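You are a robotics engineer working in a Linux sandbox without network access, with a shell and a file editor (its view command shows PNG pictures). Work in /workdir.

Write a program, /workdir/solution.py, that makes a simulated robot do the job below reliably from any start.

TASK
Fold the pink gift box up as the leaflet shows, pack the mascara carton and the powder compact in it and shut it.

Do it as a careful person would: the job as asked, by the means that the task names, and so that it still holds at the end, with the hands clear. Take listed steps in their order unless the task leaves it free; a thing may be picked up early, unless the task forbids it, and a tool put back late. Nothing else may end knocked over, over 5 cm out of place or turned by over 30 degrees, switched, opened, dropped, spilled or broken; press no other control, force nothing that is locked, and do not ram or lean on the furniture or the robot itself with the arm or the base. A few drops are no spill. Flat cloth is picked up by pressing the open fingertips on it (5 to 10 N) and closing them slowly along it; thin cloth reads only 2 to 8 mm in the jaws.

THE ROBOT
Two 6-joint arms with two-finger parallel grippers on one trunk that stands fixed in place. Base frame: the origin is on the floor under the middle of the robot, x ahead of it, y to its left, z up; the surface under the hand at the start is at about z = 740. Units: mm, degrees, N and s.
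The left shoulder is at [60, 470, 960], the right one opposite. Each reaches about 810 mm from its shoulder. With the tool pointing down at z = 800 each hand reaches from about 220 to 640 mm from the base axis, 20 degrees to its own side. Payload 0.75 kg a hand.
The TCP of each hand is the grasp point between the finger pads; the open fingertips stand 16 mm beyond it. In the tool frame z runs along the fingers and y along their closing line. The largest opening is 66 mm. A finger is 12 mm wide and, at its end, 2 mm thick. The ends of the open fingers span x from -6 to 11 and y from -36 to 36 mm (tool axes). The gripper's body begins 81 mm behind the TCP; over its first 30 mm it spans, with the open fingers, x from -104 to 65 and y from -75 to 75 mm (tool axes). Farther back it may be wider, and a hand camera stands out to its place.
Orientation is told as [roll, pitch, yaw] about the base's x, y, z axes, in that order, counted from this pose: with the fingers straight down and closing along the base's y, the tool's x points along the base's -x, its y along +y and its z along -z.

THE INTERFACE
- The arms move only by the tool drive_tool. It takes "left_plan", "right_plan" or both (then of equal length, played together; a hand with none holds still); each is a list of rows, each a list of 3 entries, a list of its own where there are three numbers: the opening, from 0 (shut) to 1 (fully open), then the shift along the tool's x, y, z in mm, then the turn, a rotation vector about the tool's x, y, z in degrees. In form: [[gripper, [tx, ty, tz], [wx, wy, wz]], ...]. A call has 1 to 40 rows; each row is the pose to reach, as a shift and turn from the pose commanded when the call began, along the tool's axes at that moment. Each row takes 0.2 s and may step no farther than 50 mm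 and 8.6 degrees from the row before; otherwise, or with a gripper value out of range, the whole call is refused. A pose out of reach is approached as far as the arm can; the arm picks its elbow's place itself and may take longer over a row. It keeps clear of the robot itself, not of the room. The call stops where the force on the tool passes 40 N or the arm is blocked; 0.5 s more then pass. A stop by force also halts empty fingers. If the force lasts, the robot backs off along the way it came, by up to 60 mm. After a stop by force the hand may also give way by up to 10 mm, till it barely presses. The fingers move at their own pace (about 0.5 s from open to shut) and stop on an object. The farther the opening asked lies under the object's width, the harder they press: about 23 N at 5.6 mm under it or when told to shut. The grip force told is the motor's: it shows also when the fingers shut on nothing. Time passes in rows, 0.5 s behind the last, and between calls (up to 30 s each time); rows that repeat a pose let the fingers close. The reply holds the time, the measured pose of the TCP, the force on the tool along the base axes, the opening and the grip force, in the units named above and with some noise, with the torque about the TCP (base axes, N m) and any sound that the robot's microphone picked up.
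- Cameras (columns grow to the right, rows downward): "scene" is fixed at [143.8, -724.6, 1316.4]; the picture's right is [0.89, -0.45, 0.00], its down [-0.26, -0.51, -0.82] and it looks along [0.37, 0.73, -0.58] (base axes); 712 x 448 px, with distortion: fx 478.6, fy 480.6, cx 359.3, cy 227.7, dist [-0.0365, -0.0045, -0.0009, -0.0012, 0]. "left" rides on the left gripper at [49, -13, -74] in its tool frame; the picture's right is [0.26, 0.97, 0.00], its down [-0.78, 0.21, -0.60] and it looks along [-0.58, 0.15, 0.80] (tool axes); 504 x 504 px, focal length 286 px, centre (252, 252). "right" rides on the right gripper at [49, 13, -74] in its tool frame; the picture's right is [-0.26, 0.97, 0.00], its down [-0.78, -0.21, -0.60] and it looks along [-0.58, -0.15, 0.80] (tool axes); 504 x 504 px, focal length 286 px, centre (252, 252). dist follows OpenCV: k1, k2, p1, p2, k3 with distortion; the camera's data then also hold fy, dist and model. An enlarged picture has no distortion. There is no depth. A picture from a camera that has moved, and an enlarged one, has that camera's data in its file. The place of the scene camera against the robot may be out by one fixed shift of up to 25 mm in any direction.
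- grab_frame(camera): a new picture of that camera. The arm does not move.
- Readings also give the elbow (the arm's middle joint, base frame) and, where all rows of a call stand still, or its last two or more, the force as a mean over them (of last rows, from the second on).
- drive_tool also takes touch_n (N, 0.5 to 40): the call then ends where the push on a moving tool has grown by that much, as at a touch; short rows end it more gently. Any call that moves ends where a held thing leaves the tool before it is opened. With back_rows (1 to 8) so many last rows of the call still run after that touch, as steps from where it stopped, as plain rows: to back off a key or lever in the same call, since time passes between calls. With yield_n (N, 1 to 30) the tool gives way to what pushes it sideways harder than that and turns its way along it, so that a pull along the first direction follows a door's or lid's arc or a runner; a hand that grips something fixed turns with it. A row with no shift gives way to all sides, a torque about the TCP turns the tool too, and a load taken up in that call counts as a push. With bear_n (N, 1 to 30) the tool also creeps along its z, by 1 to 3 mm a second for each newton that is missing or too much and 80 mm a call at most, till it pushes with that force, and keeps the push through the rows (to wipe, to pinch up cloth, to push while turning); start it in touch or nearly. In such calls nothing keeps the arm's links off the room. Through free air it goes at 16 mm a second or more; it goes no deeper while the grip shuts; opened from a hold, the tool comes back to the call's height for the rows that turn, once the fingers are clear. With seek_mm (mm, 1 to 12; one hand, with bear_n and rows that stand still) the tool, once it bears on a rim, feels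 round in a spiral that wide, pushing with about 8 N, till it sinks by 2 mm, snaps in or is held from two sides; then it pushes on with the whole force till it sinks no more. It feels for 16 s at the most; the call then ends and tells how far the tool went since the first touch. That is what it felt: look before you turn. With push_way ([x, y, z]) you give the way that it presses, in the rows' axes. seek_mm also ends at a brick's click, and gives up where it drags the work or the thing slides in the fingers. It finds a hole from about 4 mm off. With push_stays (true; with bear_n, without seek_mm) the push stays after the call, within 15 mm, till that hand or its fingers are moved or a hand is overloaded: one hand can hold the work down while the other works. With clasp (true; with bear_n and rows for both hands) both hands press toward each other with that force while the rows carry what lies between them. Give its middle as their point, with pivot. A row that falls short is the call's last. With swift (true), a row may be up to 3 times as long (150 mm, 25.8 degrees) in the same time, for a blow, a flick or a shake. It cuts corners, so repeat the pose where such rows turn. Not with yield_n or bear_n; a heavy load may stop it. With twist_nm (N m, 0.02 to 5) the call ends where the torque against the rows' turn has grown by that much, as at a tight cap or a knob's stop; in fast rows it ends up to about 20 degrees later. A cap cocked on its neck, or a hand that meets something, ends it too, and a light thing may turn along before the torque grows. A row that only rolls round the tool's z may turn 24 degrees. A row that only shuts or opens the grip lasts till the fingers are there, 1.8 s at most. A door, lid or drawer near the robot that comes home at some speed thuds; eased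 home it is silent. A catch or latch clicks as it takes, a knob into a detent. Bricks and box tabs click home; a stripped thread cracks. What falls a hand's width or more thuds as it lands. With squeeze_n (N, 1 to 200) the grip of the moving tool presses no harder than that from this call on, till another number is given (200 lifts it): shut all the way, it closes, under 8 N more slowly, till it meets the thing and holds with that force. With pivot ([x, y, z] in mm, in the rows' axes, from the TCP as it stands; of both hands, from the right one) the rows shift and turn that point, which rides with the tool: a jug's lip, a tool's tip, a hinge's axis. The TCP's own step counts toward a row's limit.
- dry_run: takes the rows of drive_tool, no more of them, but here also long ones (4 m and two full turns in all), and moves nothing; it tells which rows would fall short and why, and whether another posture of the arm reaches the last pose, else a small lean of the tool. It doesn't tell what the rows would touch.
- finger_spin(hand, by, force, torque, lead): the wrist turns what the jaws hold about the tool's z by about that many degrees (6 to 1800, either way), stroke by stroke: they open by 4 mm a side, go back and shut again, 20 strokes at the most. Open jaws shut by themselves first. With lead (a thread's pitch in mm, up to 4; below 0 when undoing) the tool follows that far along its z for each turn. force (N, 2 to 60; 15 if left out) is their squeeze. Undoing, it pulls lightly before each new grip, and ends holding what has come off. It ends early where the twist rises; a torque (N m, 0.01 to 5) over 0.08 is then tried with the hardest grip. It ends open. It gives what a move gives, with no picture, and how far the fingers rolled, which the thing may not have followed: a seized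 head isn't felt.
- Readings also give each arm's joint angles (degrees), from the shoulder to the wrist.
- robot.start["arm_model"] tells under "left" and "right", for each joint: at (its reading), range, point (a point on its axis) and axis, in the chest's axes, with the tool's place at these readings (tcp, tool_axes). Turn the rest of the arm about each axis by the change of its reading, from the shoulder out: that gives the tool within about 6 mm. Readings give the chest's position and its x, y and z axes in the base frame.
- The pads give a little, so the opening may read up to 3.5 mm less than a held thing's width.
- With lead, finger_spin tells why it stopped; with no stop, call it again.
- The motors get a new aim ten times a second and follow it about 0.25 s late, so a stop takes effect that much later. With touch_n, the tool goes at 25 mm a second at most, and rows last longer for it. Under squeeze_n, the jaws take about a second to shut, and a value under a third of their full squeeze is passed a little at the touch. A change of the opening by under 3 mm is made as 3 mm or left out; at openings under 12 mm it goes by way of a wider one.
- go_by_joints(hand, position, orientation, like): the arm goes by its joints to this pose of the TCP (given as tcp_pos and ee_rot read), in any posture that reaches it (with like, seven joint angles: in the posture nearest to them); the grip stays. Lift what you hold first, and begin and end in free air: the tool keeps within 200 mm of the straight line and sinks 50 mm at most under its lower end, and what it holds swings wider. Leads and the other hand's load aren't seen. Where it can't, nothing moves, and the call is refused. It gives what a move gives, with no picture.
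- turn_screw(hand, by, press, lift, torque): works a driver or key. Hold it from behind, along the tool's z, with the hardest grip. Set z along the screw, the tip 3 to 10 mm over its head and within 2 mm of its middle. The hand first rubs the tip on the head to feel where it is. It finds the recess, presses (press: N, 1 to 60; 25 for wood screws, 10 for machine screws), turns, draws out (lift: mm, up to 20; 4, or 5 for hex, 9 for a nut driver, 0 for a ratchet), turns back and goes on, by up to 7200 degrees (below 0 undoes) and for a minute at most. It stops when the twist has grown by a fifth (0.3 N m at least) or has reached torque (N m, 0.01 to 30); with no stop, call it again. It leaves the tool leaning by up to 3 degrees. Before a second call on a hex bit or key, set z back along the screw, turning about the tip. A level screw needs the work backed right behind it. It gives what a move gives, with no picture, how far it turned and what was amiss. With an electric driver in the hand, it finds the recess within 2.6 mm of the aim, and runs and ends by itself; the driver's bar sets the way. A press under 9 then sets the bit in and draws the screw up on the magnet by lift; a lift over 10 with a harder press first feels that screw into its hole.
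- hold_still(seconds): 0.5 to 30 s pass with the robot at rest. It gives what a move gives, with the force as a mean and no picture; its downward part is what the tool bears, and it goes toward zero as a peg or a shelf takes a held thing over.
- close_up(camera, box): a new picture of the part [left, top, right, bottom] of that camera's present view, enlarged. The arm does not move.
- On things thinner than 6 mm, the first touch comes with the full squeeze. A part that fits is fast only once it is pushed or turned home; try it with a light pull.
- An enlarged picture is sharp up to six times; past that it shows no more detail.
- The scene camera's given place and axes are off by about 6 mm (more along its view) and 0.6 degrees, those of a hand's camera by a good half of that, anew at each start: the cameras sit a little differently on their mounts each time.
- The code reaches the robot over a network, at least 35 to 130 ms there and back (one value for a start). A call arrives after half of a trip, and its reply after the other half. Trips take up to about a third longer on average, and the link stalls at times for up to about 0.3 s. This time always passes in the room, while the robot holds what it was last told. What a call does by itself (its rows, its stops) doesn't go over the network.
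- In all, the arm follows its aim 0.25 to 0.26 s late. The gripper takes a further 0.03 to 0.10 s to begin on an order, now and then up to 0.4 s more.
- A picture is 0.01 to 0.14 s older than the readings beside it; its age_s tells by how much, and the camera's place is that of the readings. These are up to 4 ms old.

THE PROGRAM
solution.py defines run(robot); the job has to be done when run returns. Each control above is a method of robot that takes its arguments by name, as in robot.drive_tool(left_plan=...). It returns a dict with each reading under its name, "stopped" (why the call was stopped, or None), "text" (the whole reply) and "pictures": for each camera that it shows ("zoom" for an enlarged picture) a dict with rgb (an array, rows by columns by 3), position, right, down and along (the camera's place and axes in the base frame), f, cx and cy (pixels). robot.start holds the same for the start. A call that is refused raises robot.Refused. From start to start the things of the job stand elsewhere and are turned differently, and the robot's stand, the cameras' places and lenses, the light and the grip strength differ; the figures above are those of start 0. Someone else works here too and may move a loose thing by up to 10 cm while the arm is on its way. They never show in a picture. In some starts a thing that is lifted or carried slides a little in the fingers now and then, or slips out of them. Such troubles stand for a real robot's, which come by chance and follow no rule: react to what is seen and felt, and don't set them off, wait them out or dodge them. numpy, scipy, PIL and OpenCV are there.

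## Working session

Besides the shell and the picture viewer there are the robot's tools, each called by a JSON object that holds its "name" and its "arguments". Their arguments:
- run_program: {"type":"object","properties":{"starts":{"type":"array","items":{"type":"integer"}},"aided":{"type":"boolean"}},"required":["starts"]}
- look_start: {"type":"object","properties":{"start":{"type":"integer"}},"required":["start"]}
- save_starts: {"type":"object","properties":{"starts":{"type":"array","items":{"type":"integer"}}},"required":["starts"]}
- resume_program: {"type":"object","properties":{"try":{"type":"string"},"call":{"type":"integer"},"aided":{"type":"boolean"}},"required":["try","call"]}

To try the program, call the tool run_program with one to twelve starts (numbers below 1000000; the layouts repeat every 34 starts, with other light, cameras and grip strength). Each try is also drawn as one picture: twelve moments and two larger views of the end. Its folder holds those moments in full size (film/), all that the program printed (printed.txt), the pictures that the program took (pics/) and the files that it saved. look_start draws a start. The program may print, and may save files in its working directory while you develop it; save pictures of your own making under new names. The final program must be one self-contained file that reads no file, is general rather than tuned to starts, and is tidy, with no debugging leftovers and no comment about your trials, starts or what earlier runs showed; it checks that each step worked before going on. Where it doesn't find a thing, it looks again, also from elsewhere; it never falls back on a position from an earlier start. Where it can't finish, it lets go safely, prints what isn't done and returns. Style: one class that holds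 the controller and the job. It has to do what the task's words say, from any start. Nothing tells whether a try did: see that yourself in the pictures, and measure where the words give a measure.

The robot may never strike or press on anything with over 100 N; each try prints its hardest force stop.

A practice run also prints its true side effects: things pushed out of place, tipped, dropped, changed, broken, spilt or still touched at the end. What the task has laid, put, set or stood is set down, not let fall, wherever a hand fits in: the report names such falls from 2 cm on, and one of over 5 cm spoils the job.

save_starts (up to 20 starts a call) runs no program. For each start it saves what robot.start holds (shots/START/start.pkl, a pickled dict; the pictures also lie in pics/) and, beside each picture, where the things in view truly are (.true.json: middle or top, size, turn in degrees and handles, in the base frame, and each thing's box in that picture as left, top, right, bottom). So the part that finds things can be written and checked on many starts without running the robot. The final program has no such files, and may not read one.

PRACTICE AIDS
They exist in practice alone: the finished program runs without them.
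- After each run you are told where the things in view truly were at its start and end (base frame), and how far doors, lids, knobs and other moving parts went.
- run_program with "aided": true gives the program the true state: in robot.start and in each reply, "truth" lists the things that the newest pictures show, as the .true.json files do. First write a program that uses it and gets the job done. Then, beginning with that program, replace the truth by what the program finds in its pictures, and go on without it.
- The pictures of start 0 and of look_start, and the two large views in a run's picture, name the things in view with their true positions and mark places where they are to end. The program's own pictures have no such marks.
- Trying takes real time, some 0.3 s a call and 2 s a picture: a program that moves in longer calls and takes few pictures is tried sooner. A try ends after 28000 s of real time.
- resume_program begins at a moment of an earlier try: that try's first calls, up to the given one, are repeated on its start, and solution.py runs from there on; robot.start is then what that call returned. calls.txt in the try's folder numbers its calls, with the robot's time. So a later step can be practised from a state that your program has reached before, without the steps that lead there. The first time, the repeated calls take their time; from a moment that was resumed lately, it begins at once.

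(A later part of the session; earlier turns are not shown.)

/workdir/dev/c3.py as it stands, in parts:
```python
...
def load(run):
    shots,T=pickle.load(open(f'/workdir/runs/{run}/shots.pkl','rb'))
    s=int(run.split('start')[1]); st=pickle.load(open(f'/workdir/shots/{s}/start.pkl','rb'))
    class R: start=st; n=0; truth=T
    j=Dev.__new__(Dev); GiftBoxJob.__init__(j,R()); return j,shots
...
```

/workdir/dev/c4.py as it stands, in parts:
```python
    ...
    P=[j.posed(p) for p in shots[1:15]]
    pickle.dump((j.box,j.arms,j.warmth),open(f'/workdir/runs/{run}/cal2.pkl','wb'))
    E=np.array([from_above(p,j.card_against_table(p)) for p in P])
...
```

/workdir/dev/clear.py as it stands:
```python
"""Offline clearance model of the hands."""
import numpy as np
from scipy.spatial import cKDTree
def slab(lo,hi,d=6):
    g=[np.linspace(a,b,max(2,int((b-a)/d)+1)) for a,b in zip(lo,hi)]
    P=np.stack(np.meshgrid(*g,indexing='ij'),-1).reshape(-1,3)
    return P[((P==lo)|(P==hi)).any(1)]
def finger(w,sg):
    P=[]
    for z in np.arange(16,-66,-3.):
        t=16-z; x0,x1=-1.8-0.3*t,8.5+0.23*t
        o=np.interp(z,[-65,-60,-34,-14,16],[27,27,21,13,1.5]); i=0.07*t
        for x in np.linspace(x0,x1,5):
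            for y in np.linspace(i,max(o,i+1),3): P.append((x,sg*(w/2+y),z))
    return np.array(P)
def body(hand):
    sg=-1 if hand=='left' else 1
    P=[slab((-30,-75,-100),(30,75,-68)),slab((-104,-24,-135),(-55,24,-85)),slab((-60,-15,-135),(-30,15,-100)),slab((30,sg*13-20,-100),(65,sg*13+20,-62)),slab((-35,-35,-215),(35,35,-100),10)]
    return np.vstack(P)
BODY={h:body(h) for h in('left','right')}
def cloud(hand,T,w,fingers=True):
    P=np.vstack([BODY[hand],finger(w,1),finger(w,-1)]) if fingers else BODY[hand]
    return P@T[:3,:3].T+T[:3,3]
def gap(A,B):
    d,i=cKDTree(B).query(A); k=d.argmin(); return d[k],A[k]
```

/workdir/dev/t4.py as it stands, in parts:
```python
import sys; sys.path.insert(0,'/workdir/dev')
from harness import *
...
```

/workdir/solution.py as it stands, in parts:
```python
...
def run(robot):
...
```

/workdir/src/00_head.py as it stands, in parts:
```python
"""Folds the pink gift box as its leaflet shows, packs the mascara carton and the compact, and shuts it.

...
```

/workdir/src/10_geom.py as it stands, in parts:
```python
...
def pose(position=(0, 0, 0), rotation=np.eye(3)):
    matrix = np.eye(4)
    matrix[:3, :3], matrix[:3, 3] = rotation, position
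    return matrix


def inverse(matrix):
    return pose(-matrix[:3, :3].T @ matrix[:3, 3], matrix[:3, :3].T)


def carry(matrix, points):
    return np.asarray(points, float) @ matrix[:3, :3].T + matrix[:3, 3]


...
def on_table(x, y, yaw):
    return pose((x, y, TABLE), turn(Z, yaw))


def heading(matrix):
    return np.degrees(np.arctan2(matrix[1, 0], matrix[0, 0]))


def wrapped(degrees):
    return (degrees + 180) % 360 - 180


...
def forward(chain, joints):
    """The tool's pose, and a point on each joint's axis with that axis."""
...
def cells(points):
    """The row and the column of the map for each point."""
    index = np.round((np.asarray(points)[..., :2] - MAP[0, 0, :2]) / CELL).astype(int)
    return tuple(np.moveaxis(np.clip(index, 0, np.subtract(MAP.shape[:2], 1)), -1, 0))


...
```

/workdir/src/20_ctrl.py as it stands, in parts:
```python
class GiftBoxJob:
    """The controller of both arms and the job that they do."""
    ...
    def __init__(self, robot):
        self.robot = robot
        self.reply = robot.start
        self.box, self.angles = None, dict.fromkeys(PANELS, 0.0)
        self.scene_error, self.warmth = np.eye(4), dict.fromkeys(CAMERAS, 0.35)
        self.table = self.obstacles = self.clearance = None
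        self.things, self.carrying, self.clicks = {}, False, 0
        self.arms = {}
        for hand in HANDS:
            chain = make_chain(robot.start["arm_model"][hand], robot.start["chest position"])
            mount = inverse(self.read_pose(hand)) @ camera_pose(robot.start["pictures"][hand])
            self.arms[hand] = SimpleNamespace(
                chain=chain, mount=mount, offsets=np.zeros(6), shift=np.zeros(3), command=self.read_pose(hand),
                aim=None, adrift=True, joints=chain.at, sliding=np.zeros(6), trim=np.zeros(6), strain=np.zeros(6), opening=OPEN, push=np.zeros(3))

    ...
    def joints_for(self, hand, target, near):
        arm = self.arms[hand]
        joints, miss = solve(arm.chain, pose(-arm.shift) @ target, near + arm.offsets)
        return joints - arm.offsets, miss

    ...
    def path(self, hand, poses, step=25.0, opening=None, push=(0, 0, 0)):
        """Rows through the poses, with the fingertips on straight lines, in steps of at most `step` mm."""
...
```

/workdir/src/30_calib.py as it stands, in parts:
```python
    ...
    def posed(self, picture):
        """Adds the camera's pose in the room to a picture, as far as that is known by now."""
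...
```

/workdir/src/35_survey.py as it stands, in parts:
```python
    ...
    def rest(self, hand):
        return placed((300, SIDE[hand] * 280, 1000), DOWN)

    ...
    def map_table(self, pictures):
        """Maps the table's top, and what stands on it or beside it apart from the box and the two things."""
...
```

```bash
            frame, score = best_match(above, lambda points: inside(thing.outline, points), range(0, 180, 10))
        solid = prism(thing.outline, THING_HEIGHT) + BOARD * Z * self.in_box(frame)
        change = climb(lambda x: overlap(picture, evidence, [carry(slid(frame, x), solid)]), np.zeros(3),
                       (1, 1, 0 if thing.round else 1.5))
        return slid(frame, change), score

    def in_box(self, frame):
        return bool((np.abs(carry(inverse(self.box), frame[:3, 3])[:2]) < (75, 60)).all())

    def find_thing(self, name, pictures=()):
        """Looks for the thing in the pictures; then where it was, where the scene camera sees it, and all around."""
        def views():
            yield from sorted(pictures, key=lambda picture: picture["camera"] != "left")
            places = [self.things[name][:2, 3]] if name in self.things else []
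            for place in (*places, None, self.box[:2, 3], (350, 200), (520, 200), (520, 0), (350, 0), (450, -150)):
                place = self.spot_thing(name, self.shoot("scene"))[0][:2, 3] if place is None else place
                view = self.viewpoint("left", np.array([max(place[0], 330), place[1], TABLE]), 0, (10, 0), 280)
                if view is not None:
                    self.go("left", view, OPEN)
                    yield self.shoot("left")
        for picture in views():
            frame, score = self.spot_thing(name, picture)
            if score > 0.55:
                self.things[name] = frame
                return
        raise self.Stuck(f"the {name} wasn't found")
'''
open('/workdir/src/35_survey.py','w').write(s)
E
cat > src/38_poses.py <<'E'

    # ---------------------------------------------------------------- poses at the box

    def put(self, point, stance, finger=0.0, frame=None):
        """The tool pose with the fingertips on a point of the box frame.

        The stance is the heading of the hand's camera side, the lean toward that side, and the lean to the left
        of it. `finger` picks a place to the left of the middle between the fingertips."""
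        frame = self.box if frame is None else frame
        local = frame[:3, :3] @ turn(Z, stance[0]) @ turn(Y, stance[1]) @ turn(X, -stance[2])
        rotation = np.column_stack([local[:, 0], -local[:, 1], -local[:, 2]])
        return placed(carry(frame, point) - finger * local[:, 1], rotation)

    def against(self, name, angles, spot, stance, opening, finger=0.0, gap=0.0):
        """The tool pose that touches a panel's outer face near a spot, when the panels have these angles."""
        fold = folded(name, {**self.angles, **angles})
        target = self.put(carry(fold, (*spot, 0)), stance, finger)
        points = carry(inverse(self.box @ fold) @ target, finger_points(opening))
        shape = np.array(PANELS[name][3])
        over = ((points[:, :2] > shape.min(0)) & (points[:, :2] < shape.max(0))).all(1)
        if finger:
            over &= np.linalg.norm(points - (*spot, 0), axis=1) < opening
        return pose(-(points[over, 2].max() + gap) * (self.box @ fold)[:3, 2]) @ target

    def way(self, *direction):
        return self.box[:3, :3] @ direction

    def go(self, hand, target, opening, clearance=75.0):
        """Rises clear of the box, goes over the target and comes down to it."""
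        arm = self.arms[hand]

        def rise(place):
            lowest = carry(place, finger_points(max(opening, arm.opening)))[:, 2].min()
            return max(0.0, TABLE + clearance - lowest) * Z
        if rise(arm.aim).any():
            self.move(hand, pose(rise(arm.aim)) @ arm.aim, step=15)
        if arm.adrift:
            self.anchor(hand)
        self.play({hand: self.swing(hand, pose(rise(target)) @ target, opening)})
        if rise(target).any():
            self.move(hand, target, step=15)

    def withdraw(self, hand):
        self.go(hand, self.rest(hand), OPEN, 110)

    def hold(self, hand, spot, stance, opening, force, frame=None):
        """Presses a spot of the blank down on the table, unless the hand does so already."""
        arm = self.arms[hand]
        target = self.put((*spot, BOARD + 5 * abs(np.sin(np.radians(stance[1])))), stance, frame=frame)
        if not arm.push.any() or np.linalg.norm((arm.aim - target)[:3, 3]) > 8:
            self.go(hand, pose(8 * Z) @ target, opening)
            self.play({hand: self.path(hand, [target], 3) + [(target, opening, -share * force * Z) for share in (0.5, 1)]})

    def leave(self, hand):
        self.move(hand, pose(10 * Z) @ self.arms[hand].aim, step=4)

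    def insist(self, what, done, action, tries=4):
        """Repeats an action till it is seen to have worked."""
        for attempt in range(tries):
            if done():
                return
            try:
                action(attempt)
            except self.Halted as reason:
                print(f"{what}: {reason}")
                self.let_go()
                self.look("right")
        if not done():
            raise self.Stuck(what)

    def let_go(self):
        """Takes the load off both hands, frees them from the box and draws them back."""
        for hand, arm in self.arms.items():
            for opening in (max(arm.opening, 30.0) if self.width(hand) > 2 else arm.opening, None):
                try:
                    self.withdraw(hand) if opening is None else self.grip(hand, opening, squeeze_n=200)
                except self.Halted:
                    pass
        self.carrying = False
E
python3 - <<'E'
import numpy as np
# sanity: cross(x,z) == -y for a right-handed frame
print(np.cross([1,0,0],[0,0,1]))
E
cat > src/39_move.py <<'E'

    # ---------------------------------------------------------------- laying the work out

    def clear_place(self, place, reach):
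        """The place, or one nearer to the robot, that leaves so much room on the far side of the box."""
        zone = border(rectangle(-reach, 0, -140, 240))
        for back in range(0, 60, 3):
            box = on_table(place[0] - back, place[1], 180)
            if self.clearance[cells(carry(box, zone))].min() > 4:
                break
        return box

    def lies_at(self, goal, slack=1.0):
        change = inverse(goal) @ self.box
        return (np.abs([*change[:2, 3], heading(change)]) < slack * np.array([4.5, 8, 2.5])).all()

    def route(self, goal):
        """Close poses from the blank's place to the goal; where something is in the way, it backs off first."""
        edge = np.concatenate([carry(folded(name, self.angles), border(np.array(PANELS[name][3]))) for name in PANELS])

        def between(first, last):
            distance = np.linalg.norm(carry(last, MIDDLE) - carry(first, MIDDLE))
            count = int(max(distance / 6, abs(heading(inverse(first) @ last)) / 1.5)) + 1
            return [blend(first, last, k / count, MIDDLE) for k in range(1, count + 1)]

        def room(poses):
            return min(self.clearance[cells(carry(box, edge))].min() for box in poses)
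        wanted, options = min(12, room([self.box, goal]) - 2), []
        for back in sorted(((x, y) for x in range(0, -200, -10) for y in range(0, 90, 15)), key=np.linalg.norm):
            stops = [self.box, pose((*back, 0)) @ self.box, pose((*back, 0)) @ goal, goal]
            poses = [self.box] + [box for first, last in zip(stops, stops[1:]) for box in between(first, last)]
            options.append((room(poses[::2]), poses))
            if options[-1][0] >= wanted:
                break
        return max(options, key=lambda option: option[0])[1]

    def can_press(self, hand, points):
        """Whether the hand, leaning toward its own side, can press on the blank at each of the points."""
        wrists = points + (0, SIDE[hand] * 105, 0)
        reach = np.linalg.norm((wrists - self.arms[hand].chain.points[0])[..., :2], axis=-1)
        room = (self.clearance[cells(points)] > 55) & ((self.clearance[cells(wrists)] > 25) | (hand == "left"))
        return room & (reach < 570) & (points[..., 0] > PLATFORM_EDGE + 115) & self.table[cells(points - 20 * X)]

    def plan_drag(self, goal):
        """Spots for the hands to press on, and the part of the way to the goal that they can take the blank."""
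        spots = np.array([(u, v, 0) for u in (0, -55, 55) for v in (-155, -95, -40, 30, 95, 160, 215)]
                         + [(u, v, 0) for u in (-108, 108) for v in (-95, -30, 30, 95)], float)
        poses = [box for box in self.route(goal) if abs(heading(inverse(self.box) @ box)) < 46]
        tracks = np.array([carry(box, spots) for box in poses])
        left, right = (self.can_press(hand, tracks) for hand in HANDS)
        apart = tracks[:, :, None, 1] - tracks[:, None, :, 1] > 125
        runs = np.cumprod(left[:, :, None] & right[:, None, :] & apart, axis=0).sum(0)
        oddness = (np.abs(np.linalg.norm(spots[:, None] - spots, axis=2) - 200)
                   + np.add.outer(*[2 * np.abs(spots[:, 0]) + np.abs(spots[:, 1] - 53) / 4] * 2))
        first, second = np.unravel_index(np.argmax(runs - oddness / 200), runs.shape)
        if runs[first, second] >= min(len(poses), 8):
            return {"left": spots[first], "right": spots[second]}, poses[:runs[first, second]]
        poses = self.route(pose(carry(goal, MIDDLE) - carry(self.box, MIDDLE)) @ self.box)
        tracks = np.array([carry(box, spots) for box in poses])
        runs = np.array([np.cumprod(self.can_press(hand, tracks), axis=0).sum(0) for hand in HANDS])
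        hand, spot = np.unravel_index(np.argmax(runs - np.linalg.norm(spots - MIDDLE, axis=1) / 60), runs.shape)
        if runs[hand, spot] < 2:
            raise self.Stuck("the flat box can't be slid to where both hands reach it")
        return {HANDS[hand]: spots[spot]}, poses[:runs[hand, spot]]

    def drag(self, goal):
        """Presses on the blank and slides it toward the goal; it takes both hands to turn it."""
        spots, poses = self.plan_drag(goal)
        paths = {}
        for hand in HANDS:
            if hand not in spots:
                self.withdraw(hand)
        for hand, spot in sorted(spots.items(), reverse=True):
            track = np.array([carry(box, spot) for box in poses])
            self.hold(hand, track[0, :2], (-90 * SIDE[hand], -26, 0), 0.0, 13, on_table(0, 0, 0))
            start = self.arms[hand].aim
            paths[hand] = [(pose(point - track[0]) @ start, 0.0, -13 * Z + 5 * step / max(1, np.linalg.norm(step)))
                           for point, step in zip(track[1:], np.diff(track, axis=0))]
            paths[hand] += paths[hand][-1:]
        self.play(paths)
        self.play({hand: self.path(hand, [pose(10 * Z) @ self.arms[hand].aim], 4) for hand in paths})
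        self.box = poses[-1]
        self.withdraw("left")
        self.look("right")

    def bring(self, goal):
        self.insist("the box isn't in its place", lambda: self.lies_at(goal), lambda attempt: self.drag(goal), 12)

    def take_front(self):
        """Takes the tray by its double front wall; tells whether that is pressed flat, as it is with its tabs in."""
        self.go("left", self.put((0, -63.2, 26), (0, 0, 0)), 34.0)
        self.grip("left", 0.0)
        return 5 < self.width("left") < 11

    def slide(self, goal):
        """Slides the tray to the goal by its front wall."""
        def once(attempt):
            self.withdraw("right")
            self.take_front()
            self.move("left", pose(Z) @ goal @ inverse(self.box) @ self.arms["left"].aim, step=8)
            self.box = goal
            self.grip("left", 34.0)
            self.withdraw("left")
            self.look("right")
        self.insist("the tray isn't in its place", lambda: self.lies_at(goal), once)

    # ---------------------------------------------------------------- handling the two things

    def grasps(self, name, frame, headings, leans):
        """The stances that can take the thing where it lies in the frame, those with most room around them first."""
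        thing, found = THINGS[name], []
        others = [covered(place, THINGS[other].outline) for other, place in self.things.items() if other != name]
        gaps = distance_to(np.any(others, axis=0))
        for stance in ((facing, lean, 0) for facing in headings for lean in leans):
            tool = self.put((0, 0, 3), stance, frame=frame)
            joints = self.reaches("left", tool)
            if joints is None or self.reaches("left", pose(90 * Z) @ tool, joints) is None:
                continue
            body = carry(tool, BODY)
            room = self.clearance[cells(body - 0.3 * np.outer(body[:, 2] - TABLE, X))].min()
            fingers = carry(tool, [TIP + (0, side * (thing.width / 2 + 10), 0) for side in (1, -1)])
            cost = (max(0, 30 - room) + 4 * max(0, PLATFORM_EDGE + 60 - body[:, 0].min()) + 0.6 * abs(stance[1])
                    + 5 * max(0, 16 - gaps[cells(fingers)].min()) + 0.05 * abs(joints[5]))
            found.append((cost, stance))
        return [stance for _, stance in sorted(found)]

    def transfer(self, name, goal, level, headings, attempt):
        """Takes a thing with the left hand and sets it down on the goal, which is so high above the table."""
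        thing, hand = THINGS[name], "left"
        self.find_thing(name)
        frame = self.things[name]
        choices = [(stance, back[0]) for stance in self.grasps(name, frame, range(0, 360, 30 if thing.round else 180), (0, -12, 12, -22, 22))
                   if (back := self.grasps(name, goal, headings, stance[1:2]))]
        if not choices:
            raise self.Stuck(f"the {name} is out of reach")
        stance, last = choices[attempt // 2 % len(choices)]
        opening = min(OPEN, thing.width + (10 if self.in_box(frame) else 24))
        self.go(hand, self.put((0, 0, 70), stance, frame=frame), OPEN, 90)
        seen, score = self.spot_thing(name, self.shoot(hand))
        change = inverse(frame) @ seen
        twist = 0 if thing.round else wrapped(2 * heading(change)) / 2
        print("near", name, score, change[:2, 3], twist, stance, last)
        if score < 0.4 or np.linalg.norm(change[:2, 3]) > 15 or abs(twist) > 15:
            return
        frame = self.things[name] = slid(frame, (*change[:2, 3], twist))
        low = 3.5 + 0.1 * abs(stance[1])
        self.move(hand, *[self.put((0, 0, z + BOARD * self.in_box(frame)), stance, frame=frame) for z in (55, low)], step=10, opening=opening)
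        if np.linalg.norm(self.error(hand)) > 7:
            raise self.Halted("the hand didn't get down to it")
        self.grip(hand, 0.0, squeeze_n=8)
        self.grip(hand, 0.0)
        if self.width(hand) < 12:
            raise self.Halted("the fingers shut on nothing")
        self.carrying = True
        self.go(hand, self.put((0, 0, level + low + 8), last, frame=goal), 0.0, 90)
        self.move(hand, self.put((0, 0, level + low - 0.5), last, frame=goal), step=2)
        self.carrying = False
        self.grip(hand, min(OPEN, self.width(hand) + 10), squeeze_n=200)
        self.move(hand, pose(75 * Z) @ self.arms[hand].aim, step=12)
        self.things[name] = goal
        self.find_thing(name)

    def clear_the_way(self, goal):
        """Sets a thing aside if it lies where the box will be slid or folded."""
        needed = covered(on_table(*FRONT_AT, 180), rectangle(-110, 110, -220, 300))
        for box in self.route(goal)[::3] + [on_table(*SIDES_AT, 180)]:
            needed |= covered(box, OUTLINE)
        gaps = distance_to(needed)
        for name, thing in THINGS.items():
            def aside(attempt):
                others = [covered(self.things[other], THINGS[other].outline) for other in THINGS if other != name]
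                reach = np.linalg.norm((MAP - self.arms["left"].chain.points[0])[..., :2], axis=-1)
                free = ((gaps > 14) & (distance_to(np.any(others, axis=0)) > 22) & (self.clearance > 10)
                        & (distance_to(~self.table) > 10) & (MAP[..., 0] > PLATFORM_EDGE + 100))
                wish = np.linalg.norm(MAP - self.things[name][:3, 3], axis=-1) + 3 * np.maximum(reach, 540)
                place, _ = best_match(free - wish / 50000, lambda points: inside(1.1 * thing.outline, points),
                                      [0] if thing.round else range(0, 180, 15))
                self.transfer(name, place, 0.0, range(0, 360, 30 if thing.round else 180), attempt)
            self.insist(f"the {name} is in the way", lambda: gaps[covered(self.things[name], thing.outline)].min() > 7, aside, 6)

    def pack(self, name):
        thing = THINGS[name]

        def packed():
            corners = carry(inverse(self.box) @ self.things[name], border(thing.outline))
            return (np.abs(corners[:, :2] - (0, 2)) < (70, 53)).all()

        def once(attempt):
            goal = self.box @ pose((*thing.spot, 0))
            self.transfer(name, goal, BOARD, (thing.heading, thing.heading + 180), attempt)
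        self.insist(f"the {name} isn't packed", packed, once, 6)
E
cat > src/40_fold.py <<'E'

    # ---------------------------------------------------------------- folding single panels

    def finger_at(self, hand, stance, finger):
        """Where in the box frame the place is that `put` would have set on its point."""
        return carry(inverse(self.box) @ self.tool(hand) @ inverse(self.put((0, 0, 0), stance, finger)) @ self.box,
                     (0, 0, 0))

    def upright(self, hand, outward, tilt):
        """The stance, and the finger, that sets the inner face of an open finger against an edge facing outward."""
        facing = np.degrees(np.arctan2(outward[1], outward[0]))
        toward_shoulder = inverse(self.box)[:2, :2] @ (-1, SIDE[hand])
        sign = 1 if np.linalg.det([toward_shoulder, outward[:2]]) > 0 else -1
        if abs(outward[0]) > 0.7:
            sign = -sign
        return (facing - 90 * sign, 0, sign * tilt), sign * OPEN / 2

    def lift(self, hand, hinge, spot, angle, force):
        """Raises a flat panel by the friction of a finger that pushes against its free edge, so that it stays ajar."""
        outward = np.array([*PANELS[hinge][2], 0])
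        edge, inward = np.array([*spot, 0]), -self.way(*outward)
        stance, finger = self.upright(hand, outward, 5)

        def at(point):
            return self.put(point, stance, finger)
        self.go(hand, at(edge + 5 * outward + 6 * Z), OPEN)
        rows = self.path(hand, [at(edge + 5 * outward)], 3)
        self.play({hand: rows + [(rows[-1][0], OPEN, -3 * Z)]})
        table = self.finger_at(hand, stance, finger)[2]
        self.play({hand: [(at(edge + away * outward + table * Z), OPEN, -2 * Z) for away in (3, 1, -1)]})
        for down in (2, 4, 6):
            self.play({hand: [(at(edge - outward + table * Z), OPEN, 3 * inward - down * Z)]})
            if self.finger_at(hand, stance, finger)[2] < table + 1:
                break
        self.play({hand: [(at(edge - outward + table * Z), OPEN, force * inward)]})
        self.note("edge", table, self.finger_at(hand, stance, finger) - edge)
        folds = [folded(hinge, {**self.angles, hinge: raised}) for raised in np.linspace(0, angle, 9)[1:]]
        self.play({hand: [(at(carry(fold, edge)), OPEN, -force * self.way(*(fold[:3, :3] @ outward))) for fold in folds]})
        self.note("top", self.finger_at(hand, stance, finger) - carry(folds[-1], edge))
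        self.move(hand, at(carry(folds[-1], edge + 8 * outward)), at(edge + 10 * outward + 45 * Z), step=6)
        self.angles[hinge] = 0.2 * angle
        self.see([self.shoot(hand)], [hinge])

    def push_over(self, hand, hinge, spot, angle, lean):
        """Hooks a finger behind a panel that stands ajar, bends it to the angle and lets the crease take a set."""
        outward = np.array([*PANELS[hinge][2], 0])
        edge, first = np.array([*spot, 0]), min(self.angles[hinge], 45)
        stance, finger = self.upright(hand, outward, 10)
        rows = []
        for raised in np.linspace(first, angle, int((angle - first) / 5) + 2):
            fold = folded(hinge, {**self.angles, hinge: raised})
            along = fold[:3, :3] @ outward
            below = unit(-Z - 0.25 * outward) if raised < 76 else -along
            tip = carry(fold, edge) + 11 * below
            tip = tip - below * min(0, tip[2] - 0.5) / below[2] if tip[2] < 0.5 else tip
            leaning = stance + np.interp(raised, (25, 80), (0, 1)) * np.array(lean)
            rows.append((self.put(tip, leaning, finger), OPEN, -np.interp(raised, (30, 60), (6, 0)) * self.way(*along)))
        self.go(hand, pose(self.way(*(8 * outward))) @ rows[0][0], OPEN, 30 if first < 30 else 75)
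        self.move(hand, rows[0][0], step=3)
        self.play({hand: rows})
        self.report(hand, 'over')
        self.wait(5)
        self.move(hand, *[row[0] for row in rows[:len(rows) // 3:-3]], step=12)
        self.angles[hinge] = SET * angle

    def fold_up(self, hinge, spot, hold, least, angles, lean=(0, 0, 0)):
        """Folds a panel up from the table with the right hand, till it stays at the least angle or more."""
        bends = iter(np.r_[angles, [angles[-1]] * 20])

        def once(attempt):
            self.hold("left", *hold)
            if self.angles[hinge] < AJAR:
                self.lift("right", hinge, spot, 40, LIFT_PUSHES[attempt])
            if self.angles[hinge] >= AJAR:
                self.push_over("right", hinge, spot, next(bends), lean)
                self.look("right", hinge)
        self.insist(f"the {hinge} isn't folded up", lambda: self.angles[hinge] >= least, once, len(LIFT_PUSHES))

    def fold_ear(self, hand, name, hold, least, angle):
        """Bends an ear in from outside, till it stays at the least angle or more."""
        sign, end = np.sign(PANELS[name][3][0])
        stance = (90 * SIDE[hand], -23, 0)

        def once(attempt):
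            hold()
            arc = [self.against(name, {name: turned}, (sign * 104, end * 110), stance, 0.0)
                   for turned in np.linspace(self.angles[name] - 15, angle + 5 * attempt, 20)]
            self.go(hand, arc[0], 0.0)
            self.move(hand, *arc, step=8)
            self.report(hand, 'over')
            self.wait(5)
            self.move(hand, *[self.against(name, {name: turned}, (sign * 104, end * 110), stance, 0.0)
                              for turned in np.linspace(angle, 55, 10)], step=10)
            self.angles[name] = SET * angle
            self.look(hand, name, PANELS[name][0])
        self.insist(f"the {name} isn't folded in", lambda: self.angles[name] >= least, once)

    # ---------------------------------------------------------------- the front wall

    def hook(self, along, height, tilt):
        return self.put((0, along, height), (0, 0, -tilt), -25)

    def raise_front(self, attempt):
        """Gets a finger under the inner wall's edge, and raises the front wall so that it stays slanting."""
        hand = "left"
        self.hold("right", (0, 25), (-90, -25, 0), 0.0, 22)
        if self.angles["wall top"] + self.angles["front wall"] < AJAR:
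            self.lift(hand, "wall top", (0, -181.4), 62, LIFT_PUSHES[attempt])
            if self.angles["wall top"] < AJAR:
                return
        self.go(hand, self.hook(-188, 1.5, 38), 50.0, 30)
        self.move(hand, *[self.hook(v, z, 38) for v, z in ((-173, 1.5), (-167, 25), (-156, 45), (-140, 52))], step=6)
        self.move(hand, *[self.hook(-68.1 - 46 * np.cos(np.radians(wall)), 46 * np.sin(np.radians(wall)),
                                    np.interp(wall, (45, 92), (38, 28))) for wall in range(45, 95, 7)], step=6)
        self.report(hand, 'wall up')
        self.wait(4)
        self.move(hand, *[self.hook(*stop) for stop in ((-90, 42, 30), (-112, 32, 35), (-150, 60, 35), (-185, 100, 35))], step=12)
        self.angles["front wall"] = 48.0
        self.look(hand, "front wall", "wall top")

    def press_ears(self):
        """Lays the open fingers on both back ears and draws them down, so that both sides stand upright."""
        rotation = self.put((0, 0, 0), (-90, -48, 0))[:3, :3]

        def row(height, opening, down):
            return placed(carry(self.box, (0, 66, height)), rotation, np.array([-10.8, 0, -14])), opening, -down * Z
        self.go("right", row(70, OPEN, 0)[0], OPEN, 70)
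        self.play({"right": [row(height, OPEN, down) for height, down in ((67, 0), (64, 1), (62, 3), (62, 5))]})
        self.play({"right": [row(*stop) for stop in np.linspace((62, OPEN, 5), (47, 25, 18), 10)]})
        self.report("right", 'pressed')

    def roll_front(self, attempt):
        """Rolls the inner wall over the front ears, and pinches and presses it till its tabs are in their slots."""
        hand = "left"

        def row(wall, curl, tilt, opening=None):
            top = np.interp(curl, (0, 57, 88, 114, 142), (0, 40, 71, 92, 96))
            angles = {**self.angles, "front wall": wall, "wall top": top, "inner wall": curl - top}
            tip = carry(folded("inner wall", angles), (0, -172.6, 0))
            if opening is None:
                opening = float(np.clip((tip[1] + 69) / np.cos(np.radians(tilt)), 14, OPEN))
            return self.put(tip, (0, 0, -tilt), opening / 2), opening, 0 * Z

        def pinch(tilt):
            return self.put((0, -68.1 + self.width(hand) / 2, 24), (0, 0, -tilt))
        self.press_ears()
        curl = self.angles["wall top"] + self.angles["inner wall"]
        first = row(35, curl, 45, 14)[0]
        self.go(hand, pose(self.way(0, -20, 0)) @ first, 14.0, 110)
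        self.move(hand, first, step=10)
        self.play({hand: [row(wall, np.interp(wall, (50, 88), (curl, 35)), np.interp(wall, (40, 88), (45, 30)), 14)
                          for wall in np.linspace(38, 88, 12)]})
        self.play({hand: [row(89, curl, 25) for curl in range(40, 107, 6)]})
        self.report(hand, 'over')
        self.play({hand: [row(89, curl, np.interp(curl, (106, 160), (25, 0))) for curl in range(110, 161, 5)]})
        self.report(hand, 'down')
        self.play({hand: [(pinch(0), 0.0, 0 * Z)] * 5})
        self.report(hand, 'pinch')
        for tilt in (8, -6, 6, -6, 8, -8):
            if self.width(hand) < 11:
                break
            self.move(hand, pinch(tilt), step=3)
            self.report(hand, 'rock')
        self.move(hand, pinch(0), step=3)
        self.grip(hand, 34.0)
        self.angles.update({"front wall": 89.5, "wall top": 80.0, "inner wall": 100.0, "near side": 89.0, "far side": 89.0,
                            "near front ear": 90.0, "far front ear": 90.0, "near back ear": 78.0, "far back ear": 78.0})
        self.leave("right")
        self.withdraw(hand)
        self.look("right", "near back ear", "far back ear")
        self.mark('rolled')
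        self.seat_tabs()

    def seat_tabs(self):
        top = self.put((0, -57, 59), (90, -15, 0))
        self.go("left", pose(6 * Z) @ top, 0.0)
        self.play({"left": [(top, 0.0, -down * Z) for down in np.linspace(0, 24, 8)]})
        self.report("left", 'top')
        self.wait(4)
        self.leave("left")

    # ---------------------------------------------------------------- the lid

    def behind_lid(self, wall, along):
        return self.against("lid", {"back wall": wall, "lid": 0}, (0, 121.5 + along), (0, 0, 45), 14.0, -7.0)

    def raise_lid(self):
        """Takes the flap and raises the back wall by it, then pushes it upright, so that the lid stays slanting."""
        hand = "right"

        def at(wall):
            flap = np.interp(wall, (25, 58), (self.angles["flap"], 50))
            point = carry(folded("flap", {"back wall": wall, "lid": 0, "flap": flap}), (0, 263, BOARD / 2))
            return self.put(point, (0, 0, 90 - wall - flap))
        self.go(hand, pose(-40 * at(0)[:3, 2]) @ at(0), 30.0)
        self.move(hand, at(0), step=8)
        self.grip(hand, 0.0)
        self.move(hand, *[at(wall) for wall in np.linspace(0, 58, 20)[1:]], step=12)
        self.wait(3)
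        self.move(hand, *[at(wall) for wall in np.linspace(58, 34, 6)[1:]], step=15)
        self.grip(hand, 34.0)
        self.move(hand, pose(-45 * at(34)[:3, 2]) @ at(34), step=12)
        self.report(hand, 'let go')
        arc = [self.behind_lid(wall, 100) for wall in np.linspace(12, 93, 24)]
        self.move(hand, self.put((0, 305, 150), (0, 0, 30)), self.put((0, 295, 45), (0, 0, 40)), opening=14.0)
        self.move(hand, *arc, step=15)
        self.report(hand, 'upright')
        self.wait(4)
        self.move(hand, *arc[:4:-2], step=18)
        self.report(hand, 'let go')

    def close_lid(self):
        """Bends the lid over with one hand, and tucks the flap in with the other."""
        pusher, tucker = "right", "left"

        def on_lid(lid):
            tip = carry(folded("lid", {"back wall": 90, "lid": lid}), (0, 161.5, 0))
            tilt = np.interp(lid, (55, 75), (45, 35))
            opening = float(np.clip((70 - tip[1]) / np.cos(np.radians(tilt)), 14, OPEN))
            return self.put(tip, (0, 0, tilt), -opening / 2), opening, 0 * Z

        def on_flap(lid, flap, gap=0.0):
            angles = {"back wall": 90, "lid": lid, "flap": flap}
            return self.against("flap", angles, (0, 269), (90, -48, 0), 0.0, gap=gap), 0.0, 0 * Z

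        self.go(tucker, self.put((0, -80, 48), (90, -48, 0)), 0.0, 90)
        self.move(tucker, self.put((0, -71, 48), (90, -48, 0)), step=4)
        self.move(pusher, *[self.behind_lid(wall, np.interp(wall, (45, 88), (100, 40))) for wall in np.linspace(30, 90, 18)], step=12)
        self.report(pusher, 'upright')
        self.play({pusher: [on_lid(lid) for lid in np.linspace(4, 58, 15)]})
        self.report(pusher, 'over')
        flap = self.angles["flap"]
        self.move(tucker, self.put((0, -115, 70), (90, -48, 0)), self.put((0, -110, 135), (90, -48, 0)), on_flap(58, flap, 14)[0], step=12)
        self.play({tucker: [on_flap(58, angle) for angle in np.linspace(flap - 15, 108, 16)]})
        self.report(tucker, 'flap in')
        lids = np.linspace(60, 74, 8)
        self.play({tucker: [on_flap(lid, 108) for lid in lids], pusher: [on_lid(lid) for lid in lids]})
        self.report(tucker, 'tucked')
        self.move(tucker, pose(self.way(0, -25, 15)) @ self.arms[tucker].aim, self.put((0, -75, 115), (90, -30, 0)), self.put((0, -40, 105), (90, -20, 0)), step=8)
        self.play({tucker: [(self.put((0, -42, z), (90, -20, 0)), 0.0, -down * Z) for z, down in np.linspace((98, 0), (62, 4), 10)]})
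        self.report(tucker, 'home')
        self.wait(5)
        self.move(pusher, pose(self.way(0, 30, 40)) @ self.arms[pusher].aim, step=8)
        self.move(tucker, pose(60 * Z) @ self.arms[tucker].aim, step=6)
        self.angles.update({"back wall": 89.0, "lid": 90.0, "flap": 88.0, "near wing": 90.0, "far wing": 90.0})
E
cat > src/50_job.py <<'E'

    # ---------------------------------------------------------------- the job

    def lay_out(self):
        for hand in HANDS:
            self.anchor(hand)
        self.map_table(self.survey())
        self.mark('mapped')
        goal = self.clear_place(SIDES_AT, 170)
        self.clear_the_way(goal)
        self.bring(goal)
        self.survey()

    def fold_sides(self):
        hold = ((0, -50), (90, -32, 0), 20.0, 25)
        self.bring(self.clear_place(SIDES_AT, 170))
        self.fold_up("far side", (-136.4, 50), hold, 68, (143, 148))
        self.bring(self.clear_place(SIDES_AT, 126))
        self.fold_up("near side", (136.4, 50), hold, 68, (137, 143))

    def fold_ears(self):
        self.bring(self.clear_place(FRONT_AT, 150))
        for side in ("far", "near"):
            self.fold_ear("right", f"{side} back ear", lambda: self.hold("left", (0, -50), (90, -32, 0), 20.0, 25), 85, 154)
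        self.withdraw("left")
        for side in ("far", "near"):
            self.fold_ear("left", f"{side} front ear", lambda: self.hold("right", (0, 25), (-90, -25, 0), 0.0, 22), 85, 151)

    def fold_front(self):
        self.insist("the front wall isn't up", lambda: self.angles["front wall"] > 35, self.raise_front, len(LIFT_PUSHES))
        self.mark('wall')
        self.clicks = 0
        self.insist("the inner wall's tabs aren't in their slots", lambda: self.angles["inner wall"] > 90, self.roll_front, 2)

    def fold_lid_flaps(self):
        self.slide(self.clear_place(WINGS_AT, 158))

        def steady():
            if not self.arms["left"].opening == 0:
                self.take_front()
        for side in ("far", "near"):
            self.fold_ear("right", f"{side} back ear", steady, 85, 154)
        self.grip("left", 34.0)
        self.mark('refolded')
        for side, sign in (("far", -1), ("near", 1)):
            self.fold_up(f"{side} wing", (sign * 123.3, 198), ((-sign * 35, 146), (90, -24, 0), OPEN, 25), 85, (168, 173), (0, -25, 0))
        self.mark('wings')
        self.fold_up("flap", (0, 290), ((0, 146), (90, -24, 0), OPEN, 25), 52, (115, 120), (0, 0, 25))

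    def pack_both(self):
        self.withdraw("right")
        for name in THINGS:
            self.pack(name)

    def shut(self):
        self.slide(self.clear_place(LID_AT, 110))
        self.take_front()
        self.raise_lid()
        self.grip("left", 34.0)
        self.mark('raised')
        self.close_lid()
        self.withdraw("left")
        self.look("right", "lid", "back wall")

    STEPS = (lay_out, fold_sides, fold_ears, fold_front, fold_lid_flaps, pack_both, shut)
E
python3 - <<'E'
s=open('/workdir/src/06_panels.py').read()
s=s.replace('''# Where the box''','''# A crease keeps this share of the angle that it was held at. A finger gets under a panel from the angle AJAR on.
SET, AJAR = 0.59, 7.0
LIFT_PUSHES = (9, 11, 9, 13, 11, 13, 7, 15, 11, 13)

# Where the box''')
open('/workdir/src/06_panels.py','w').write(s)
E
```

```text
[[-175.0, 175.0], [-104.0, 70.0], [0.0, 0.0], [2.0, 178.0], [-175.0, 175.0], [-105.0, 126.0], [-175.0, 175.0]] ['stopped', 'text', 't', 'left_tcp_pos', 'left_ee_rot', 'left_contact_force', 'left_torque', 'left_width', 'left_gripper_force', 'left_joint angles', 'left_elbow', 'right_tcp_pos', 'right_ee_rot', 'right_contact_force', 'right_torque', 'right_width', 'right_gripper_force', 'right_joint angles', 'right_elbow', 'chest position', 'chest axes', 'pictures', 'arm_model']
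[ 0 -1  0]
```

```bash
cd /workdir; cat > dev/harness.py <<'E'
"""Practice only: joins src/*.py, and adds checkpoints and logging."""
import glob,pickle,os,sys,json,time,copy,traceback
def source(): return ''.join(open(f).read() for f in sorted(glob.glob('/workdir/src/*.py')))
exec(compile(source(),'job','exec'),globals())
np.set_printoptions(precision=1,suppress=True,linewidth=200)
T0=time.time()
def log(*a,**k): print(*a,**k,file=open('log.txt','a'))
SH=lambda k:''.join(w[0] for w in k.split()) if ' ' in k else k
def rename(k): return k[14:].replace('lid ','').replace('right','near').replace('left','far')
class Counted:
    def __init__(s,robot,n=0): s._r=robot; s.n=n; s.start=robot.start; s.Refused=robot.Refused; s.truth={}; s.note(robot.start)
    def note(s,r):
        for t in r.get('truth') or []: s.truth[t['name']]=dict(t,n=s.n)
    def __getattr__(s,a):
        def f(**kw):
            s.n+=1; r=getattr(s._r,a)(**kw); s.note(r)
            open('text.txt','a').write(f"#{s.n} {a} {r.get('text')}\n")
            if r.get('stopped'): log('STOP',s.n,r['stopped'])
            if r.get('heard'): log('SOUND',s.n,r['heard'])
            return r
        return f
_print=print
def print(*a,**k):
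    (_print if 'file' in k else log if os.path.basename(os.getcwd())!='dev' else _print)(*a,**k)
class Dev(GiftBoxJob):
    true_angles=True; off=np.eye(4)
    def mark(s,name):
        print('== mark',name,'call',s.robot.n,'t',s.reply['t'],'real %.0f'%(time.time()-T0))
        d={k:v for k,v in s.__dict__.items() if k!='robot'}; d['_n']=s.robot.n; d['_truth']=s.robot.truth
        pickle.dump(d,open(f'mark_{name}.pkl','wb'))
    @classmethod
    def resume(cls,robot,path):
        d=pickle.load(open(path,'rb')); s=cls.__new__(cls); s.robot=Counted(robot,d.pop('_n')); s.robot.truth=d.pop('_truth'); s.__dict__.update(d); return s
    def true_box(s):
        t=s.robot.truth['pink gift box']; return on_table(*t['centre'][:2],t['yaw'])
    def calibrate(s,pictures):
        ok=super().calibrate(pictures); s.dump('cal',pictures=pictures)
        if s.robot.truth:
            s.off=pose(s.box[:3,3]-s.true_box()[:3,3]); print('off',s.off[:2,3],'%.1f'%heading(inverse(s.true_box())@s.box),[s.arms[h].offsets for h in HANDS])
        return ok
    def dump(s,kind,**d):
        pickle.dump(dict(d,truth=copy.deepcopy(s.robot.truth),off=s.off,warmth=s.warmth,mounts={h:s.arms[h].mount for h in HANDS},n=s.robot.n),open(f'{kind}_{s.robot.n:04d}.pkl','wb'))
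    def now(s,since):
        return {rename(k):t['now'] for k,t in s.robot.truth.items() if 'now' in t and t['n']>=since and k.startswith('pink')}
    def truth(s,cam='scene'):
        if not s.robot.truth: return ''
        if cam: s.robot.grab_frame(camera=cam)
        b=s.robot.truth['pink gift box']; old=s.__dict__.setdefault('_old',{}); new={k:v for k,v in s.now(s.robot.n-2).items() if abs(v-old.get(k,0))>0.9}; old.update(new)
        d=inverse(s.box)@s.off@s.true_box()
        return ' '.join('%s=%.0f'%(SH(k),v) for k,v in sorted(new.items()))+' box %.0f,%.0f,%.0f d=%.0f,%.0f,%.1f %s'%(*b['centre'][:2],b['yaw']%360,*d[:2,3],heading(d),'tilt %s'%b['tilt'] if b.get('tilt') else '')
    def see(s,pictures,panels=(),**k):
        n=s.robot.n-len(pictures)+1; prior=(s.box.copy(),dict(s.angles)); super().see(pictures,panels,**k)
        txt=s.truth(); s.dump('see',pictures=pictures,panels=panels,prior=prior,since=n,est=(s.box.copy(),dict(s.angles)))
        print(s.robot.n,'see',pictures[0]['camera'][0],' '.join('%s~%.0f'%(SH(k),s.angles[k]) for k in panels),'|',txt)
        if s.robot.truth and s.true_angles:
            s.angles.update(s.now(n)); d=inverse(s.box)@s.off@s.true_box()
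            if np.linalg.norm(d[:2,3])>4.5 or abs(heading(d))>2: s.box=s.off@s.true_box(); print('  (true box taken)')
    def spot_thing(s,name,p):
        f,sc=super().spot_thing(name,p); t=s.robot.truth.get(name); s.dump('thing',pictures=[p],name=name,box=s.box,table=s.table)
        if t: print(s.robot.n,name[:7],p['camera'][0],'score %.2f'%sc,f[:2,3].round(),'d',(f-s.off)[:2,3]-t['centre'][:2],'%.0f'%(wrapped(2*(heading(f)-t['yaw']-90))/2),'z',t['centre'][2],'tilt',t.get('tilt'))
        return f,sc
    def note(s,*a): print('   ',*[np.round(x,1) if not isinstance(x,str) else x for x in a])
    def say(s,hand,txt='',part=TIP,end='\n'):
        f=lambda v:','.join('%.0f'%x for x in v)
        print(s.robot.n,hand[0],txt,'tip',f(carry(inverse(s.box)@s.tool(hand),part)),'err',f(s.box[:3,:3].T@s.error(hand,part)),'F',f(s.box[:3,:3].T@s.reply[hand+'_contact_force']),'w %.0f'%s.reply[hand+'_width'],end=end)
    def report(s,hand,txt):
        s.say(hand,txt,end=' | '); print(s.truth())
    def plan_drag(s,goal):
        sp,ps=super().plan_drag(goal); f=lambda b:'%.0f,%.0f,%.0f'%(*b[:2,3],heading(b)%360)
        print('drag',{h[0]:tuple(int(x) for x in v[:2]) for h,v in sp.items()},f(s.box),'>',f(ps[-1])); return sp,ps
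    def steps(s,first=0,last=99):
        try:
            for k,st in enumerate(s.STEPS):
                if first<=k<=last: getattr(s,st.__name__)(); s.mark(st.__name__)
            _print('DONE',s.reply['t'],{SH(k):round(v) for k,v in s.now(0).items()})
        except Exception as e: print(traceback.format_exc()[-900:]); _print('FAILED',repr(e))
E
cat > dev/plan.py <<'E'
"""Offline: plays the job's rows on an ideal robot and reports reach and clearances."""
import sys; sys.path.insert(0,'/workdir/dev')
from harness import *
import clear
class Ideal(Dev):
    def __init__(s,start=31,box=(410,0,180)):
        st=pickle.load(open(f'/workdir/shots/{start}/start.pkl','rb'))
        class R:
            start=st; n=0; truth={}
            def __getattr__(r,a): return lambda **k: st
        GiftBoxJob.__init__(s,R())
        s.box=on_table(*box); s.worst={}; s.rows=0
        for h in HANDS:
            a=s.arms[h]; a.joints=s.joints_for(h,s.rest(h),a.chain.at)[0]; a.aim=s.rest(h); a.adrift=False
    def low(s,k,v,info=''):
        if v<s.worst.get(k,(1e9,))[0]: s.worst[k]=(v,info)
    def play(s,paths,**o):
        for k in range(max(len(p) for p in paths.values())):
            s.rows+=1
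            for h,p in paths.items():
                t,w,f=p[min(k,len(p)-1)]; a=s.arms[h]
                q,miss=s.joints_for(h,t,a.joints); s.low('jstep',15-np.abs(q-a.joints).max(),h[0]); a.joints,a.aim,a.opening,a.push=q,t,w,np.array(f)
                _,P,_=forward(a.chain,q)
                s.low('reach',598-np.linalg.norm(P[4]-P[1])-miss,h[0]); r=np.minimum(q-a.chain.range[:,0],a.chain.range[:,1]-q); s.low('range',r.min(),h[0]+str(r.argmin()+1)); s.low('j5',abs(q[4]),h[0])
            if k%2: continue
            C={h:clear.cloud(h,s.arms[h].aim,s.arms[h].opening) for h in HANDS}
            d,p=clear.gap(C['left'],C['right']); s.low('hands',d,np.round(carry(inverse(s.box),p)))
            for h in paths:
                c=C[h]; s.low('platform',np.linalg.norm(np.c_[np.maximum(c[:,0]-170,0),np.maximum(c[:,2]-833,0)],axis=1).min(),h[0])
                if s.clearance is not None:
                    z=c[:,2]-TABLE; m=((z<70)&(c[:,1]<0))|((z<250)&(c[:,0]>520))
                    if m.any(): r=s.clearance[cells(c[m]-np.outer(0.33*z[m]*(c[m,0]>520),X))]; s.low('obst',r.min(),h[0]+str(np.round(c[m][r.argmin()]).astype(int)))
    LIM=dict(jstep=0,reach=12,range=8,j5=12,hands=30,platform=45,obst=20)
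    def report(s,hand,txt):
        t=' '.join(f'{k}={v[0]:.0f}{v[1]}' for k,v in s.worst.items() if v[0]<s.LIM[k]); s.worst={}
        if t or txt.startswith('=='): print(txt,t)
    def say(s,*a,**k): pass
    def note(s,*a): pass
    def mark(s,n): s.report(None,f'== {n} {s.rows}')
    def shoot(s,c): return None
    def see(s,p,panels=(),**k): s.report(None,'see '+' '.join(panels))
    def find_thing(s,n,p=()): s.report(None,n)
    def spot_thing(s,n,p): return s.things[n],1
    def width(s,h): return 36 if any(np.linalg.norm((f-s.arms[h].aim)[:2,3])<30 for f in s.things.values()) else 8
    def error(s,h,part=TIP): return np.zeros(3)
    def tool(s,h): return s.arms[h].aim
    def wait(s,t): s.rows+=5*t
    def anchor(s,h): pass
def mapped(run):
    import c3
    j,shots=c3.load(run); j.box,j.arms,j.warmth=pickle.load(open(f'/workdir/runs/{run}/cal2.pkl','rb')); j.dump=lambda *a,**k:0
    for p in shots: p['opening']=66
    from c1 import truth
    T=truth(int(run.split('start')[1])); j.find_thing=lambda n,p:j.things.update({n:on_table(*T[n]['centre'][:2],T[n]['yaw']+90)})
    j.map_table([j.posed(p) for p in shots[3:15]])
    i=Ideal(int(run.split('start')[1]))
    for k in('box','table','obstacles','clearance','things'): setattr(i,k,getattr(j,k))
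    return i
E
cat > dev/p5.py <<'E'
from plan import *
j=mapped(sys.argv[1]); j.survey=lambda:0; j.map_table=lambda p:0; t0=time.time()
j.steps(0,int(sys.argv[2])); print(time.time()-t0,{k:v[:2,3] for k,v in j.things.items()})
E
cd dev; python3 p5.py 038_start26 9
```

```text
== mapped 0 
near mascara carton 1 [0. 0.] 0.0 (180, -12, 0) (180, -12, 0)
the mascara carton is in the way: the left hand can't reach [546. 106. 846.]
see  reach=8l range=7l2
near mascara carton 1 [0. 0.] 0.0 (180, -12, 0) (180, -12, 0)
the mascara carton is in the way: the left hand can't reach [546. 106. 846.]
see  reach=8l range=7l2
near mascara carton 1 [0. 0.] 0.0 (0, 12, 0) (0, 12, 0)
mascara carton range=7l2 obst=-18l[533 183 932]
near powder compact 1 [0. 0.] 0 (30, -22, 0) (0, -22, 0)
the powder compact is in the way: the left hand can't reach [603. 132. 846.]
see  obst=-18l[533 183 932]
near powder compact 1 [0. 0.] 0 (30, -22, 0) (300, -22, 0)
powder compact range=8l2 obst=-108l[555 279 932]
drag {'l': (108, -95), 'r': (0, 95)} 402,-260,161 > 392,-92,179
see  range=7l2 platform=41l obst=-86l[543 255 919]
drag {'l': (0, -40), 'r': (0, 160)} 392,-92,179 > 391,-80,180
== lay_out 624 
see far side obst=12r[ 582 -121  823]
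over range=6r2 hands=28[-33. -39. 104.] obst=8r[ 590 -121  837]
see far side hands=28[-33. -39. 104.]
drag {'l': (0, -40), 'r': (0, 160)} 391,-80,180 > 400,-80,180
see near side platform=38r
over platform=31r
== fold_sides 1045 
drag {'l': (0, -40), 'r': (0, 160)} 400,-80,180 > 388,-40,180
over platform=28r
over hands=17[-46.  -1. 123.] obst=-60l[520 235 980]
see far front ear far side hands=17[-46.  -1. 123.]
over hands=20[ 23.   0. 124.] platform=28l
see near front ear near side hands=20[ 23.   0. 124.]
== fold_ears 1643 
wall up hands=25[-13. -23.  99.]
== wall 1758 
== rolled 1881 
== fold_front 1929 
over hands=3[-33.  12. 123.]
see far back ear far side hands=2[-33.  12. 123.]
over hands=1[ 15.  12. 123.] platform=37r
see near back ear near side hands=2[ 15.  12. 123.] platform=35r
== refolded 2213 
see far wing hands=2[ 50. 111. 221.]
over hands=23[  2. 165. 113.]
see far wing hands=21[  2. 168. 107.]
see near wing hands=19[ 40. 128. 110.] platform=0r
over range=3r6 j5=9r hands=25[-28. 165. 113.] platform=0r
see near wing jstep=-8r j5=9r hands=24[-28. 165. 113.] platform=11r
== wings 2540 
see flap hands=18[-33. 165. 113.]
over hands=12[ -6. 171. 101.]
see flap hands=12[ -6. 171. 101.]
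== fold_lid_flaps 2664 
near mascara carton 1 [0. 0.] 0.0 (0, 12, 0) (0, 12, 0)
mascara carton range=7l2 obst=-18l[533 183 932]
near powder compact 1 [0. 0.] 0 (180, 22, 0) (90, 22, 0)
powder compact reach=11l range=6l2 obst=-38l[544 207 919]
== pack_both 2835 
== raised 3076 
== shut 3270 
DONE 0.0 {}
22.377976655960083 {'mascara carton': array([331.,  57.]), 'powder compact': array([331., 106.])}
```

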